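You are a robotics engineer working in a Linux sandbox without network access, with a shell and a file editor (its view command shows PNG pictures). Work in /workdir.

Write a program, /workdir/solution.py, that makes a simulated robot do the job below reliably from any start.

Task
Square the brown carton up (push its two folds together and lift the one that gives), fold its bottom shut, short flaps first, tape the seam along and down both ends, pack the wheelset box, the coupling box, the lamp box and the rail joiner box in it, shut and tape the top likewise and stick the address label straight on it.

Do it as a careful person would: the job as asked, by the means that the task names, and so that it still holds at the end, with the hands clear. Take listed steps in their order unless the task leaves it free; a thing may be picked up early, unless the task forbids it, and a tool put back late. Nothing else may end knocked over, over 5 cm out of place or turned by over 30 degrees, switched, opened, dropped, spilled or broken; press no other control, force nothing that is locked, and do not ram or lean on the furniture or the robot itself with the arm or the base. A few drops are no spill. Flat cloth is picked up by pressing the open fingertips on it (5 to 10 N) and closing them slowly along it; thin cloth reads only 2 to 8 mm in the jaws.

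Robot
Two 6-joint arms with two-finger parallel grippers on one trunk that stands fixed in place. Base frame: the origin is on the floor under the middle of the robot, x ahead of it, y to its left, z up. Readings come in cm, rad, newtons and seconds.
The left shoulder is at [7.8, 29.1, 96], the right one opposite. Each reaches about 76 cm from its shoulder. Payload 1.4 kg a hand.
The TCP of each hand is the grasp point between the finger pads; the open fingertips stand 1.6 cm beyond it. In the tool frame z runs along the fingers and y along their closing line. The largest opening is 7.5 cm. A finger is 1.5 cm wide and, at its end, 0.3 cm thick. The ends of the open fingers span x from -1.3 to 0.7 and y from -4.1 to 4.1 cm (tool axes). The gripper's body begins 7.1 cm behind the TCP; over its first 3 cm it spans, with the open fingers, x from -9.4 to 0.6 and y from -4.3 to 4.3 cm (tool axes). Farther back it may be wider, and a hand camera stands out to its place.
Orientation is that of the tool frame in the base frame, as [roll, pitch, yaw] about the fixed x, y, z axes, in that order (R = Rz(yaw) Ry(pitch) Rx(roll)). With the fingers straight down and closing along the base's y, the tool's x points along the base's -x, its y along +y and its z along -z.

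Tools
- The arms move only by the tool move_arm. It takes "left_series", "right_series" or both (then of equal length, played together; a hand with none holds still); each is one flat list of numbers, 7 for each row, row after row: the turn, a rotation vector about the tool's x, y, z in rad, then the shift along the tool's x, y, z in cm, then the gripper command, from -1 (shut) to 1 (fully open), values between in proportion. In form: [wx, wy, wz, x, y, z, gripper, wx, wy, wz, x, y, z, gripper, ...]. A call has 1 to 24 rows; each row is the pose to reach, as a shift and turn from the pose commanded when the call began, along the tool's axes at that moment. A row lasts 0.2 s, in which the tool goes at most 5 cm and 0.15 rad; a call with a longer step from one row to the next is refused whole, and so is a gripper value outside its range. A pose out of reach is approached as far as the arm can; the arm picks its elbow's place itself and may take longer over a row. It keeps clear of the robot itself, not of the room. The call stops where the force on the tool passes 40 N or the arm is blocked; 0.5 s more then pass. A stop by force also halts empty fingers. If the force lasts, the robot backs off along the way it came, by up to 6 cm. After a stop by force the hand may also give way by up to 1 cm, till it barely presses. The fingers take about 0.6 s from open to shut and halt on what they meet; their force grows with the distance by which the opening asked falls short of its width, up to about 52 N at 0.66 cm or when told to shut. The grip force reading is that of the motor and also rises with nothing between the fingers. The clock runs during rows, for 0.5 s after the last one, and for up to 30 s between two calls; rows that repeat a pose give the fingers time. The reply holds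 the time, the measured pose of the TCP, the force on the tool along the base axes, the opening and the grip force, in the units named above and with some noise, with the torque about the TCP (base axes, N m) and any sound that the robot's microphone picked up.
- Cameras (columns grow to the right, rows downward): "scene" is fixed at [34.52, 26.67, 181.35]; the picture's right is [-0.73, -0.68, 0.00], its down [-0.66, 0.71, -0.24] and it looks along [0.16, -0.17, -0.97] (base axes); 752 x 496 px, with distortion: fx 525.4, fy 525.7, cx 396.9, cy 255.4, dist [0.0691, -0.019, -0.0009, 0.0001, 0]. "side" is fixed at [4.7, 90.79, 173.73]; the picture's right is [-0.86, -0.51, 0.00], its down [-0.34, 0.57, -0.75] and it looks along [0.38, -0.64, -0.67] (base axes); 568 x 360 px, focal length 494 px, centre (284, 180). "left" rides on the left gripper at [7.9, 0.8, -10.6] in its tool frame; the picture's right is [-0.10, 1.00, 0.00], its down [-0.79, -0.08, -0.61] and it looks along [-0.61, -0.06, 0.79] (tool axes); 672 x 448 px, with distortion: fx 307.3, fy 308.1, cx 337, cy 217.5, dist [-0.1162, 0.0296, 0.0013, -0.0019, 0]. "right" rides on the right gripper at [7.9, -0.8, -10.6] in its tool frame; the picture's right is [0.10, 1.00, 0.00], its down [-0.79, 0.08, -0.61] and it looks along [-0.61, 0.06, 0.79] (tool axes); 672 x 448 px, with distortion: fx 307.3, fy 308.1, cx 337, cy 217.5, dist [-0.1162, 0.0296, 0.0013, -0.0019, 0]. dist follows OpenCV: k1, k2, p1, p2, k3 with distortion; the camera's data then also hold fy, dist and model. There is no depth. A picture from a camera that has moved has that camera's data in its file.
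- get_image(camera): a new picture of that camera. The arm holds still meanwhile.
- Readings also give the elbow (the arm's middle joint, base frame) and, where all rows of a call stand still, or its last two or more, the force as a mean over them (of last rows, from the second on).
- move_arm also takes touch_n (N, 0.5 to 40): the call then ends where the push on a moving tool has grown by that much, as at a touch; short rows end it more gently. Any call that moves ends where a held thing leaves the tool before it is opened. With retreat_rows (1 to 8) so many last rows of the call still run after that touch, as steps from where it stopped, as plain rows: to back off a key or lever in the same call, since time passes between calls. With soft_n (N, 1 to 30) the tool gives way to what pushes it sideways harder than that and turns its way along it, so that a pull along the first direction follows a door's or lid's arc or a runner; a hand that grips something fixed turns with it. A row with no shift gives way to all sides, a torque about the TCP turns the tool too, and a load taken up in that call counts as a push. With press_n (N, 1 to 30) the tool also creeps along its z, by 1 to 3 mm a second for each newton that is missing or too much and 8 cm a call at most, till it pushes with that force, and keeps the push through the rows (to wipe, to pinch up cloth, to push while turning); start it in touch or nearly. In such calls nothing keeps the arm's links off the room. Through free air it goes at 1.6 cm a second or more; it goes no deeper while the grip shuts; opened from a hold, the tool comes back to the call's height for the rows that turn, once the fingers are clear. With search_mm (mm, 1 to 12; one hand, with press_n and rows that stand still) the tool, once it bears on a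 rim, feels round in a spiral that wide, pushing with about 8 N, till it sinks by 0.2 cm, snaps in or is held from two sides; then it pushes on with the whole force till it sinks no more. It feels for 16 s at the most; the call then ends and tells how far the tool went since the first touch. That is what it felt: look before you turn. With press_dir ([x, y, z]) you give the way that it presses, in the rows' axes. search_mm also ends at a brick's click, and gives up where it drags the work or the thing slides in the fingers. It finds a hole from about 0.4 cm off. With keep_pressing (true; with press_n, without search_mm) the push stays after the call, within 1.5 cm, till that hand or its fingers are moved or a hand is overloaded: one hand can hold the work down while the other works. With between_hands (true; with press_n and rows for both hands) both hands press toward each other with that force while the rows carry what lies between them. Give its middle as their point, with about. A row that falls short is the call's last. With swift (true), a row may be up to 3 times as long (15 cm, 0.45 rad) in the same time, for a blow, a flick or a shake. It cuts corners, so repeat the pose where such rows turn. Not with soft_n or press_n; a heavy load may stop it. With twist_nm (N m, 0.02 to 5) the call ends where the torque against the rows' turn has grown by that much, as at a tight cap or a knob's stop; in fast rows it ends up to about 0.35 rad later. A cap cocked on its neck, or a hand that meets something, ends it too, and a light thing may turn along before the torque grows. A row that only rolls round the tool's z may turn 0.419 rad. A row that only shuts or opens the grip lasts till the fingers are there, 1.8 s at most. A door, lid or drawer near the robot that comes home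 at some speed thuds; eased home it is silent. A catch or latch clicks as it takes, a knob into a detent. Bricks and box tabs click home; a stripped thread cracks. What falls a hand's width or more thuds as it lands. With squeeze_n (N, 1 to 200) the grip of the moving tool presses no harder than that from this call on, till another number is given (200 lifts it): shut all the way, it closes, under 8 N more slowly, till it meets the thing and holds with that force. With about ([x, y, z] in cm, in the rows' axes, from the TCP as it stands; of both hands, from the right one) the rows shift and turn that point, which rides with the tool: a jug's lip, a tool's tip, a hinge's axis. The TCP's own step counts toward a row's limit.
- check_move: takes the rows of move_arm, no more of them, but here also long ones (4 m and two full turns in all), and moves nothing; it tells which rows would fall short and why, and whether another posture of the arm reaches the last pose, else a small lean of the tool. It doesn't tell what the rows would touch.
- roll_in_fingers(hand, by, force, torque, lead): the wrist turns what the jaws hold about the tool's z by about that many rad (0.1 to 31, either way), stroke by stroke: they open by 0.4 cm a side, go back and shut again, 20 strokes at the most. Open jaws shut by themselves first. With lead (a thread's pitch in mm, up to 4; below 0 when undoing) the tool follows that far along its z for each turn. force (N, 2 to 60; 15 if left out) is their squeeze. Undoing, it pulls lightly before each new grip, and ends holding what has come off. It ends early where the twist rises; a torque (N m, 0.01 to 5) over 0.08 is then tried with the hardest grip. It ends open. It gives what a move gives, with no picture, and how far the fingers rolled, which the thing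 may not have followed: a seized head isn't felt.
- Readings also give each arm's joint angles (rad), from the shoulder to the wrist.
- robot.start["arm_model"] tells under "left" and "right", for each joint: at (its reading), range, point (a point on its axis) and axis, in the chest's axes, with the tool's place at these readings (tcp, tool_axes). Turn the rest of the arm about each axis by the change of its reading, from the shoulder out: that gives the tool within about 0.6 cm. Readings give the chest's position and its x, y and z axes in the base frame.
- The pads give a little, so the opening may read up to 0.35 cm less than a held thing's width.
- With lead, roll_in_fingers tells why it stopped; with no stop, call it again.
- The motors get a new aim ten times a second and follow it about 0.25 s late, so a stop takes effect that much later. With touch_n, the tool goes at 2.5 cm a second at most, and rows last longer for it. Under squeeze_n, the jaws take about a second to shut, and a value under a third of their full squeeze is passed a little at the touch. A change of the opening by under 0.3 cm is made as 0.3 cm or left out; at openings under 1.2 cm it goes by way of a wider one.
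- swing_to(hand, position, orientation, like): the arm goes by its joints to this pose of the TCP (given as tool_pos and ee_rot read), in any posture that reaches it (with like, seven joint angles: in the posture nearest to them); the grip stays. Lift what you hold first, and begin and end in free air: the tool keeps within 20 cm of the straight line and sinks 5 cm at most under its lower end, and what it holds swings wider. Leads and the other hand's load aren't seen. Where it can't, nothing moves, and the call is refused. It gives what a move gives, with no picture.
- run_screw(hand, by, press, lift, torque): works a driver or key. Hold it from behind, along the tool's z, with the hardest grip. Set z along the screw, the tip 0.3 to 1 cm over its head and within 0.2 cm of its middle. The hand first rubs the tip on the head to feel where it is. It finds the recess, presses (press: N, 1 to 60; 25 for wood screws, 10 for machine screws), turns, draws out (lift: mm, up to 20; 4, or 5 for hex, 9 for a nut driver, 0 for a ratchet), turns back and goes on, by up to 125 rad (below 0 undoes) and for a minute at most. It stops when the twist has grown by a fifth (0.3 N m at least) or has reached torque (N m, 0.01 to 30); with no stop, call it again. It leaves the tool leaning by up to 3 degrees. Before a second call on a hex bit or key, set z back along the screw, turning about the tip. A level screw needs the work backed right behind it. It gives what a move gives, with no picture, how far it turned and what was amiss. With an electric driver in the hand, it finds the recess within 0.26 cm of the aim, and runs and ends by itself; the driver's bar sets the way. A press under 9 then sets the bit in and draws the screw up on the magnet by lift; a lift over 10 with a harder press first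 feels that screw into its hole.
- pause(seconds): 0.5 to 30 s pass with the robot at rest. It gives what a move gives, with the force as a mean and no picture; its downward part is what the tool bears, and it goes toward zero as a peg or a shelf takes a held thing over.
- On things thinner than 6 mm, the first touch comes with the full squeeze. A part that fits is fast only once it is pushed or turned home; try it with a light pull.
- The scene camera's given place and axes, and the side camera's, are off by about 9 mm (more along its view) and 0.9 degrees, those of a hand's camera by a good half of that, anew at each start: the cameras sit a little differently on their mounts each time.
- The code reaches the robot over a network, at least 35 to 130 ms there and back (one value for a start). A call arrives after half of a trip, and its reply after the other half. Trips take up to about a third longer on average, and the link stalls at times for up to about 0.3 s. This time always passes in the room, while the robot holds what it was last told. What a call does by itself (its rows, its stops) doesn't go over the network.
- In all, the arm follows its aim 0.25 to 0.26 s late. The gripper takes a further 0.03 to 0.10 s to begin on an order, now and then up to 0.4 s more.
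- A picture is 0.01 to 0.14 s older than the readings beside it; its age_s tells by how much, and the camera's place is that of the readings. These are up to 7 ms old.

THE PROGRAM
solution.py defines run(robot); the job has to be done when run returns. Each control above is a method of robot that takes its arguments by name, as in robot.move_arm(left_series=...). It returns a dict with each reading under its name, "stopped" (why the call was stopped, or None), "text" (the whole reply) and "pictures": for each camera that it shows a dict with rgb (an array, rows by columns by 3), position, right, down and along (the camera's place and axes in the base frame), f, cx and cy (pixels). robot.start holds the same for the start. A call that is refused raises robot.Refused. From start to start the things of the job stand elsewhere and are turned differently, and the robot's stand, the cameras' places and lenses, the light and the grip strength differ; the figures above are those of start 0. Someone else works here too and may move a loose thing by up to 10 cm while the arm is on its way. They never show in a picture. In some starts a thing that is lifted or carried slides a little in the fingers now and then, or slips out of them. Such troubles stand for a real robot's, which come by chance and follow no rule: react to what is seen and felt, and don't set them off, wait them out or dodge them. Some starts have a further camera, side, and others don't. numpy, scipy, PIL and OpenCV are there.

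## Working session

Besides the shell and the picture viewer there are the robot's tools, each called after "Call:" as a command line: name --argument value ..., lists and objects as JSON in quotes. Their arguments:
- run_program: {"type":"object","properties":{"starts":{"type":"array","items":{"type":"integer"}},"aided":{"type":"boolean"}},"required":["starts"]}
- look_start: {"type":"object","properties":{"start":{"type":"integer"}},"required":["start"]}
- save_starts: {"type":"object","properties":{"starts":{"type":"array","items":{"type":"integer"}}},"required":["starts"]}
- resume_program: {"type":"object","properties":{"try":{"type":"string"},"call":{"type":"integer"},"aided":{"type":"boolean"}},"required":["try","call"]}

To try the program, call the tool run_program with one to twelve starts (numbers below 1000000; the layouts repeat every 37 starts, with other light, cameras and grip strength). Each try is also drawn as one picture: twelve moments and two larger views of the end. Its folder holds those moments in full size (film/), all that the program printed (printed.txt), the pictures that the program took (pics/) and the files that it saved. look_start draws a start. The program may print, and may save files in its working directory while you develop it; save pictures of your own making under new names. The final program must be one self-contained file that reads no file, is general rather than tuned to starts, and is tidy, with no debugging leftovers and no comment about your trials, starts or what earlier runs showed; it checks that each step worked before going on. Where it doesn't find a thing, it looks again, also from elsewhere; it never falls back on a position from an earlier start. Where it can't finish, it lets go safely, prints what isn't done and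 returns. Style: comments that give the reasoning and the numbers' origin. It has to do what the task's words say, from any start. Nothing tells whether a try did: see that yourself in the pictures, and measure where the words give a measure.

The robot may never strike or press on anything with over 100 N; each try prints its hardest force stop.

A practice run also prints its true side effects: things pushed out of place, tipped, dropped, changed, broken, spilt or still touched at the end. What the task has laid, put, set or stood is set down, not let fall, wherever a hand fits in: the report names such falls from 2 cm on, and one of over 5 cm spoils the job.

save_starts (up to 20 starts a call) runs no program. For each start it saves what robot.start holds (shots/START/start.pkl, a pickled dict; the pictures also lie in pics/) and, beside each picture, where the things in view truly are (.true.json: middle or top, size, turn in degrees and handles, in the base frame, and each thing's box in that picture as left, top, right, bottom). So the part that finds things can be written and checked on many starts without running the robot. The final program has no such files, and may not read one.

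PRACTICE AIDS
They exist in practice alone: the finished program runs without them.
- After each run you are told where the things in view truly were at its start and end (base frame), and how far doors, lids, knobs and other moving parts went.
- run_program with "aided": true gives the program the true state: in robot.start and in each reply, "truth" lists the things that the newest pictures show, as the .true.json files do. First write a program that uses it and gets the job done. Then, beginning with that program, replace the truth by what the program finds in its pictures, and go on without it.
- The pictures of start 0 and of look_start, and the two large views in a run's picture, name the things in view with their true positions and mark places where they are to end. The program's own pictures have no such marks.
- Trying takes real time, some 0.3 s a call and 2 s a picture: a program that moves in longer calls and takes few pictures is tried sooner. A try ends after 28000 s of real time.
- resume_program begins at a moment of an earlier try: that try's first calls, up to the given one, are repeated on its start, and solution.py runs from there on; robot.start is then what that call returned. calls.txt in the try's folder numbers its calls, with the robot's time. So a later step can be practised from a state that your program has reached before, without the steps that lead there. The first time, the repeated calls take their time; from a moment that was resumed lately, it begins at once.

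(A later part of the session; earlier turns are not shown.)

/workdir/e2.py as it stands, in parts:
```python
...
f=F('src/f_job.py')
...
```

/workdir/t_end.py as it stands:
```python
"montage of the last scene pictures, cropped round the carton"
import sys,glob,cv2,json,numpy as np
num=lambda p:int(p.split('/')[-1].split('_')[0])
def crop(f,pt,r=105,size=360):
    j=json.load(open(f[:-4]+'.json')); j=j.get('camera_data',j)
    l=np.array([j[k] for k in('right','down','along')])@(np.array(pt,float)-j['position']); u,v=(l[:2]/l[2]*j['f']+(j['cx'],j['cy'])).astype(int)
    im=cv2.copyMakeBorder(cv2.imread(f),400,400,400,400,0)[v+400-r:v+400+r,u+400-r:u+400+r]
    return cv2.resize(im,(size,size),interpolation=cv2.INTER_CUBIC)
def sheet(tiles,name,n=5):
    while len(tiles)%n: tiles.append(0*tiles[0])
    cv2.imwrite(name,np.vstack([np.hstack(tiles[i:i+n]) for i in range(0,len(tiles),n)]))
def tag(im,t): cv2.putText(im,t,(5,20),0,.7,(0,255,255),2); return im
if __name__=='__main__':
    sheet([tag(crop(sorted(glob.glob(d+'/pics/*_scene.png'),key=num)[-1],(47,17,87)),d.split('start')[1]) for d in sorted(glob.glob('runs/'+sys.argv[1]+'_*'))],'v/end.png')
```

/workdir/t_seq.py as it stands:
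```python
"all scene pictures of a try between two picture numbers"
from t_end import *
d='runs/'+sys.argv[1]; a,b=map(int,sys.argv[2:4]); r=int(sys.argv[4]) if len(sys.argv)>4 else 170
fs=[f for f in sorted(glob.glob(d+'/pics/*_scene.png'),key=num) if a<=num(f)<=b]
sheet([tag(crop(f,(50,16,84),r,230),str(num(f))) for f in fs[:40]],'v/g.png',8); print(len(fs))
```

View /workdir/v/end.png

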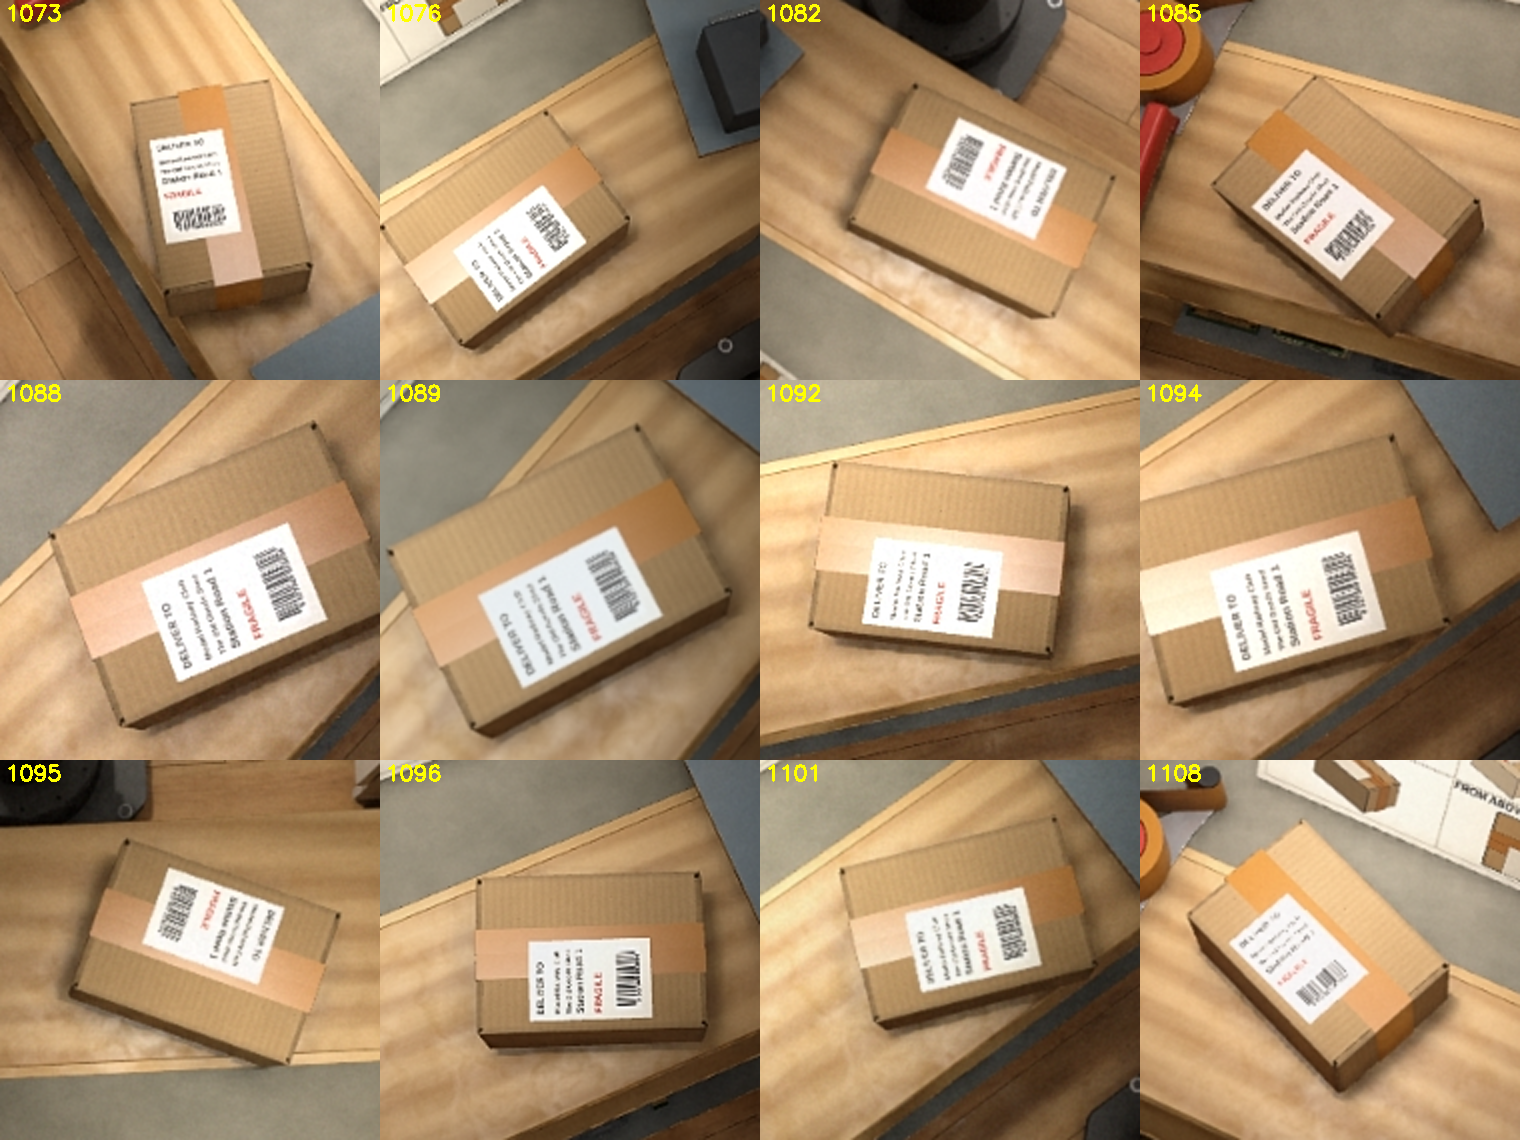

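View /workdir/v/mid.png

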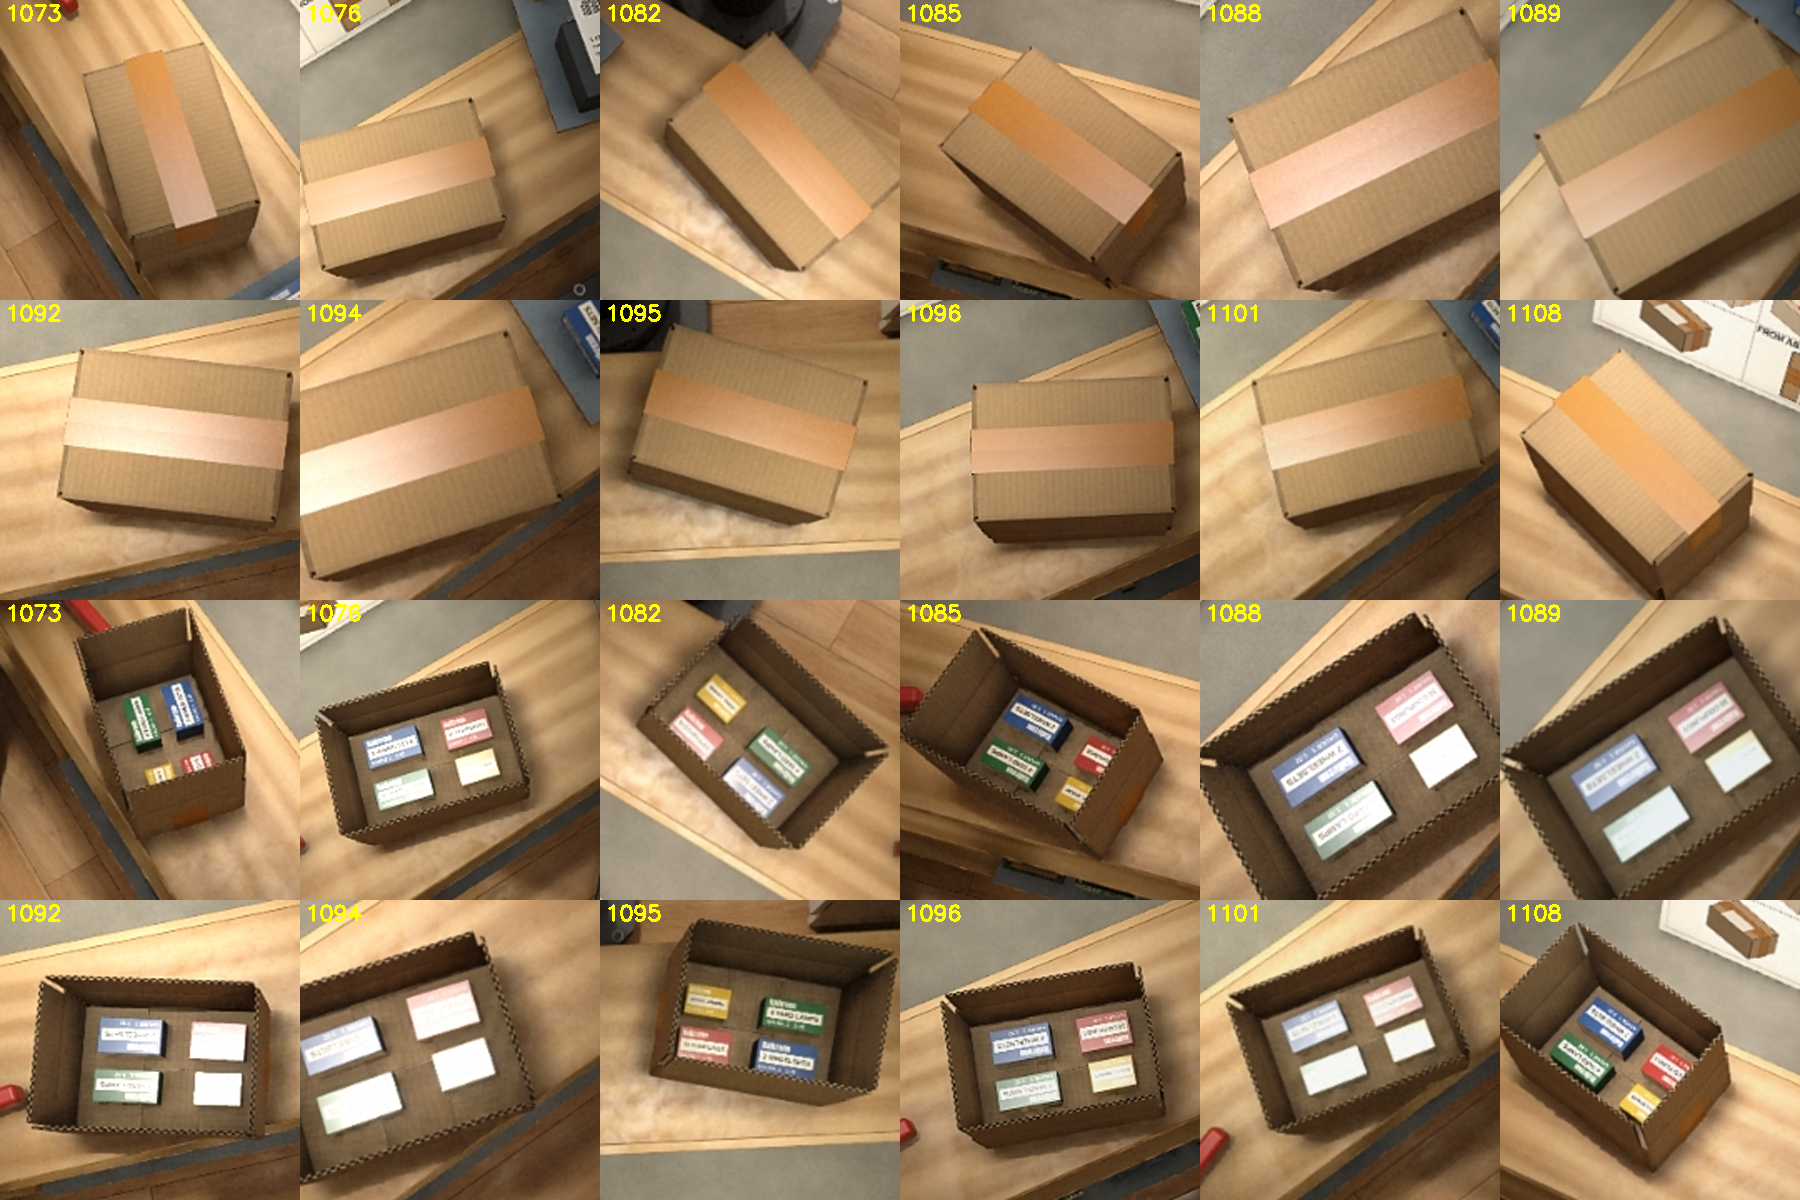

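View /workdir/v/g.png

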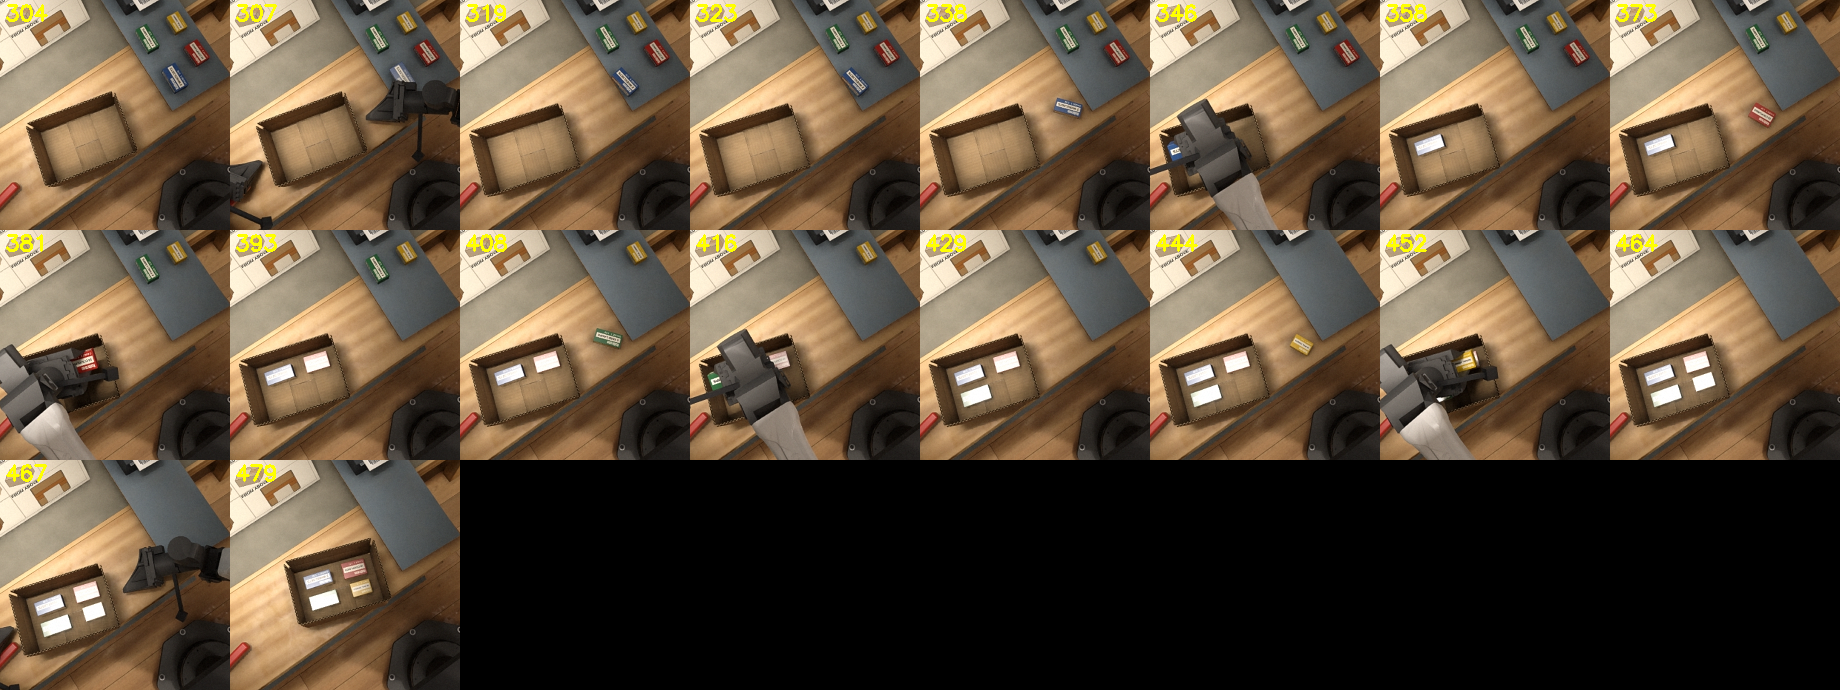

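```bash
cd /workdir; python3 - <<'E'
from t_end import *
T=[tag(crop('runs/117_start1094/pics/%03d_scene.png'%n,(51,-2,83),60,300),'1094 #%d'%n) for n in (304,307,319)]
T+= [0*T[0]]*3
d='runs/117_start1085'
fs=[f for f in sorted(glob.glob(d+'/pics/*_scene.png'),key=num) if 285<=num(f)<=500]
T+=[tag(crop(f,(50,2,83),150,300),'1085 #%d'%num(f)) for f in fs[:18]]
sheet(T,'v/h.png',6)
for d in sorted(glob.glob('runs/117_*')):
    L=[l.split() for l in open(d+'/calls.txt')]
    pics=[f for f in sorted(glob.glob(d+'/pics/*.png'),key=num) if num(f)>0]
    print(d[-4:],len(L),'tail pictures',''.join(f.split('_')[-1][0] for f in pics[-22:]))
E
```

```text
1073 674 tail pictures sssslllsslssslslssssss
1076 756 tail pictures sslllsslssslslssssssss
1082 658 tail pictures sslllsslssslslssssssss
1085 660 tail pictures sssslllsslssslslssssss
1088 615 tail pictures sssslllsslssslslssssss
1089 656 tail pictures sssslllsslssslslssssss
1092 657 tail pictures sssslllsslssslslssssss
1094 633 tail pictures ssslllsslssslslsssssss
1095 651 tail pictures sssslllsslssslslssssss
1096 609 tail pictures sssslllsslssslslssssss
1101 608 tail pictures sssslllsslssslslssssss
1108 618 tail pictures sssslllsslssslslssssss
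```

View /workdir/v/h.png

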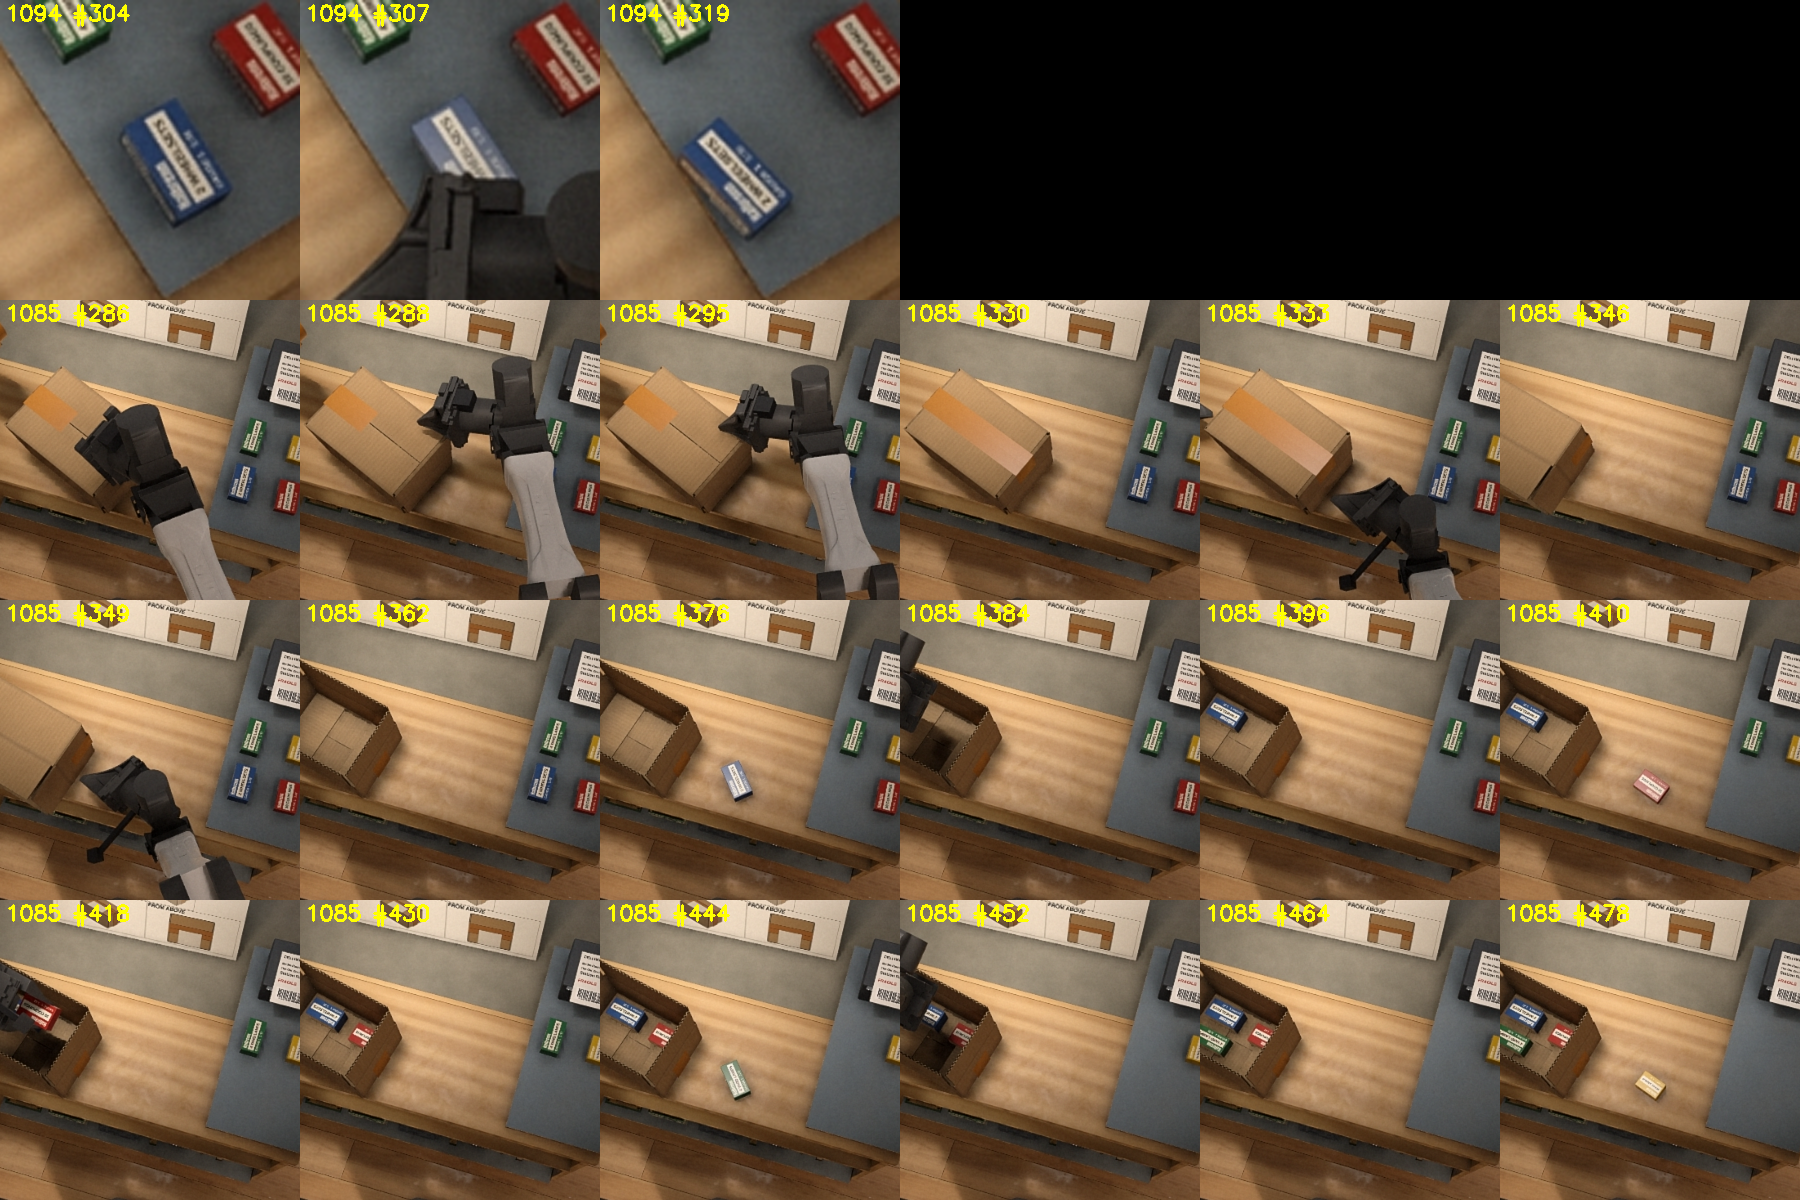

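```bash
cd /workdir; python3 t_seq.py 117_start1085 45 290 170; python3 - <<'E'
L=[l.split() for l in open('/workdir/runs/117_start1085/calls.txt')]
print(''.join({'move_arm':'m','get_image':'I','pause':'p'}.get(w[3],'?') for w in L))
E
```

```text
28
mmImmImmImmImmIImmIImmIImmIImmmImmmmmmmImmmImmImmmmmmmmmmmmmmmmmmmmmpmmmImmImmmmmmmmmmmmmmmImmImpmmmImmImpmmmImmImmpmmmImmImmmmmmmmmmImmImmmmmmmmmmmmmmImImmmmmmmmmmImImmmIImImmmmmmmmmmmImImmmIImImmmmmmmmmmmImmImmmmmmmmmmImImmmIImImImImmmmmmmmmmmmmmmmmmImImmmmmmImmmImmmmmmmmmmmmmmmmmmmmmmmmmmmmImmImmmmmmmpmmmmImmImmmmmmmpmmmmImImmmmmmmmmmmImmImmmmImmmmmmmmmImImImmmmmmmmmmmImmImmmmImmmmmmmmmImImImmmmmmmmmmmImmImmmmImmmmmmmmmImImImmmmmmmmmmmImmImmmmImmmmmmmmmmImImmImmmmmmmmmmImmImpmmmImmImpmmmImmImmpmmmImmImmmmmmmmmmmmmmImImmmmmmmmmmImImmmIImImImImmmmmmmmmmmmmmmmmmImImmmmmmImmmImmmmmmmmmmmmmmmmmmmmmmmmmmmmImImmmmmmImmmmImImmmmmmmmmmmmImmmmmmmmmmmmmmmmmmII
```

View /workdir/v/g.png

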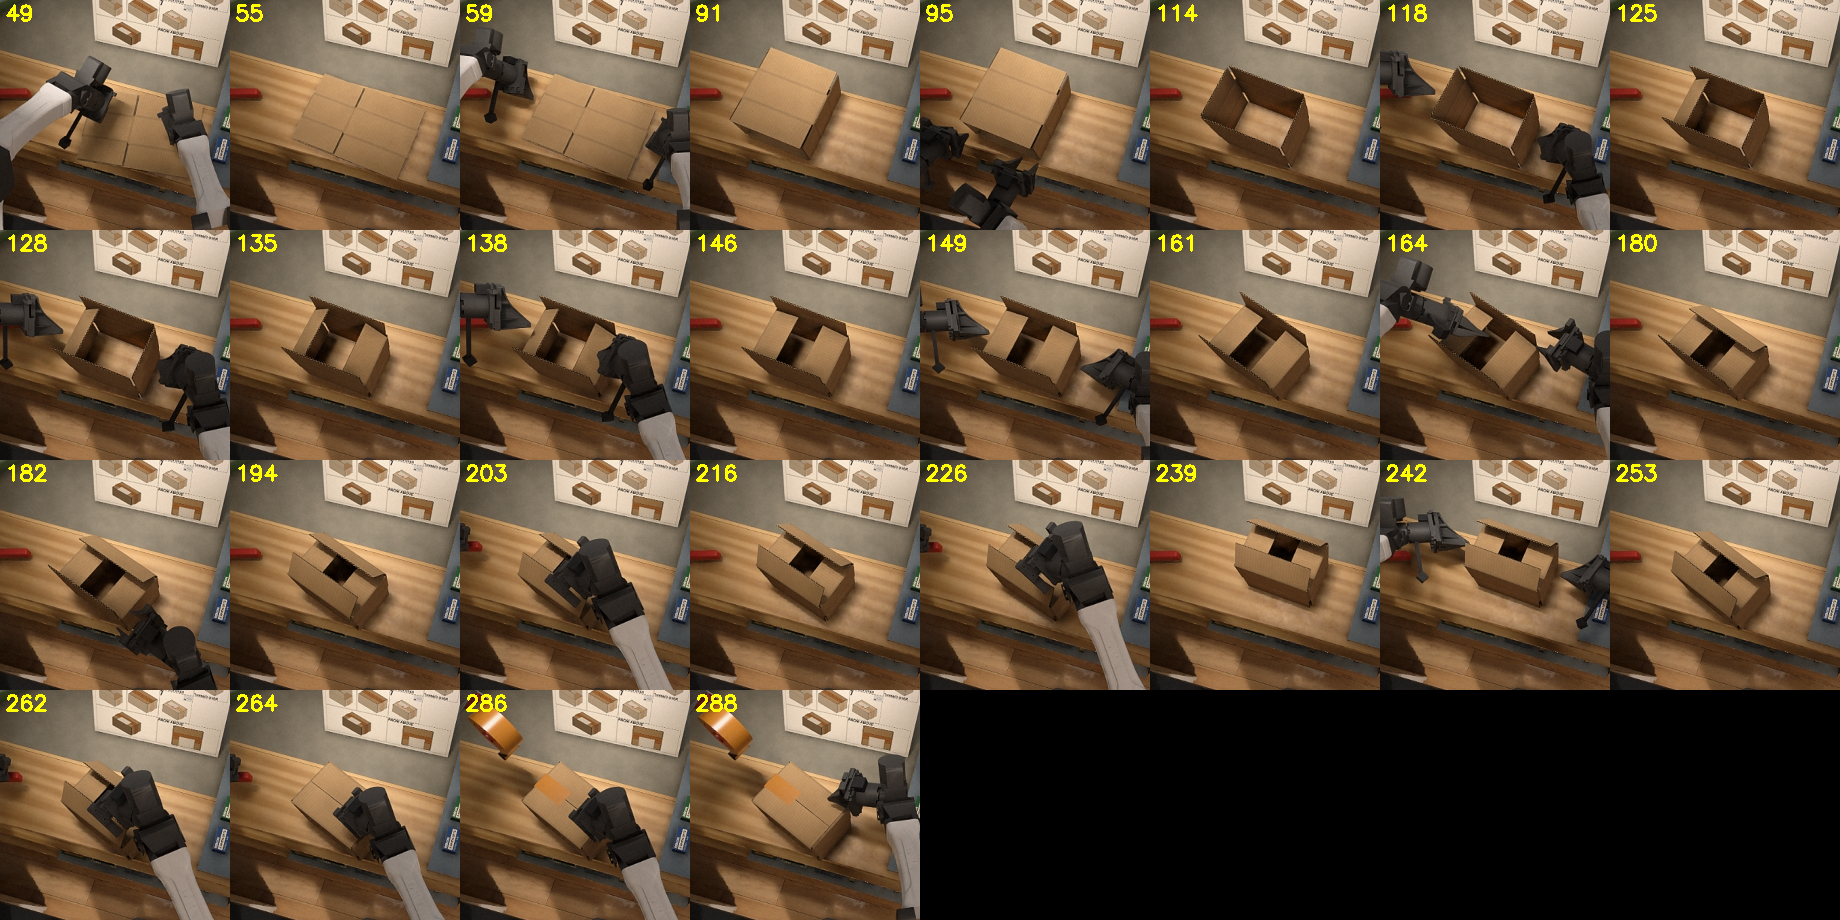

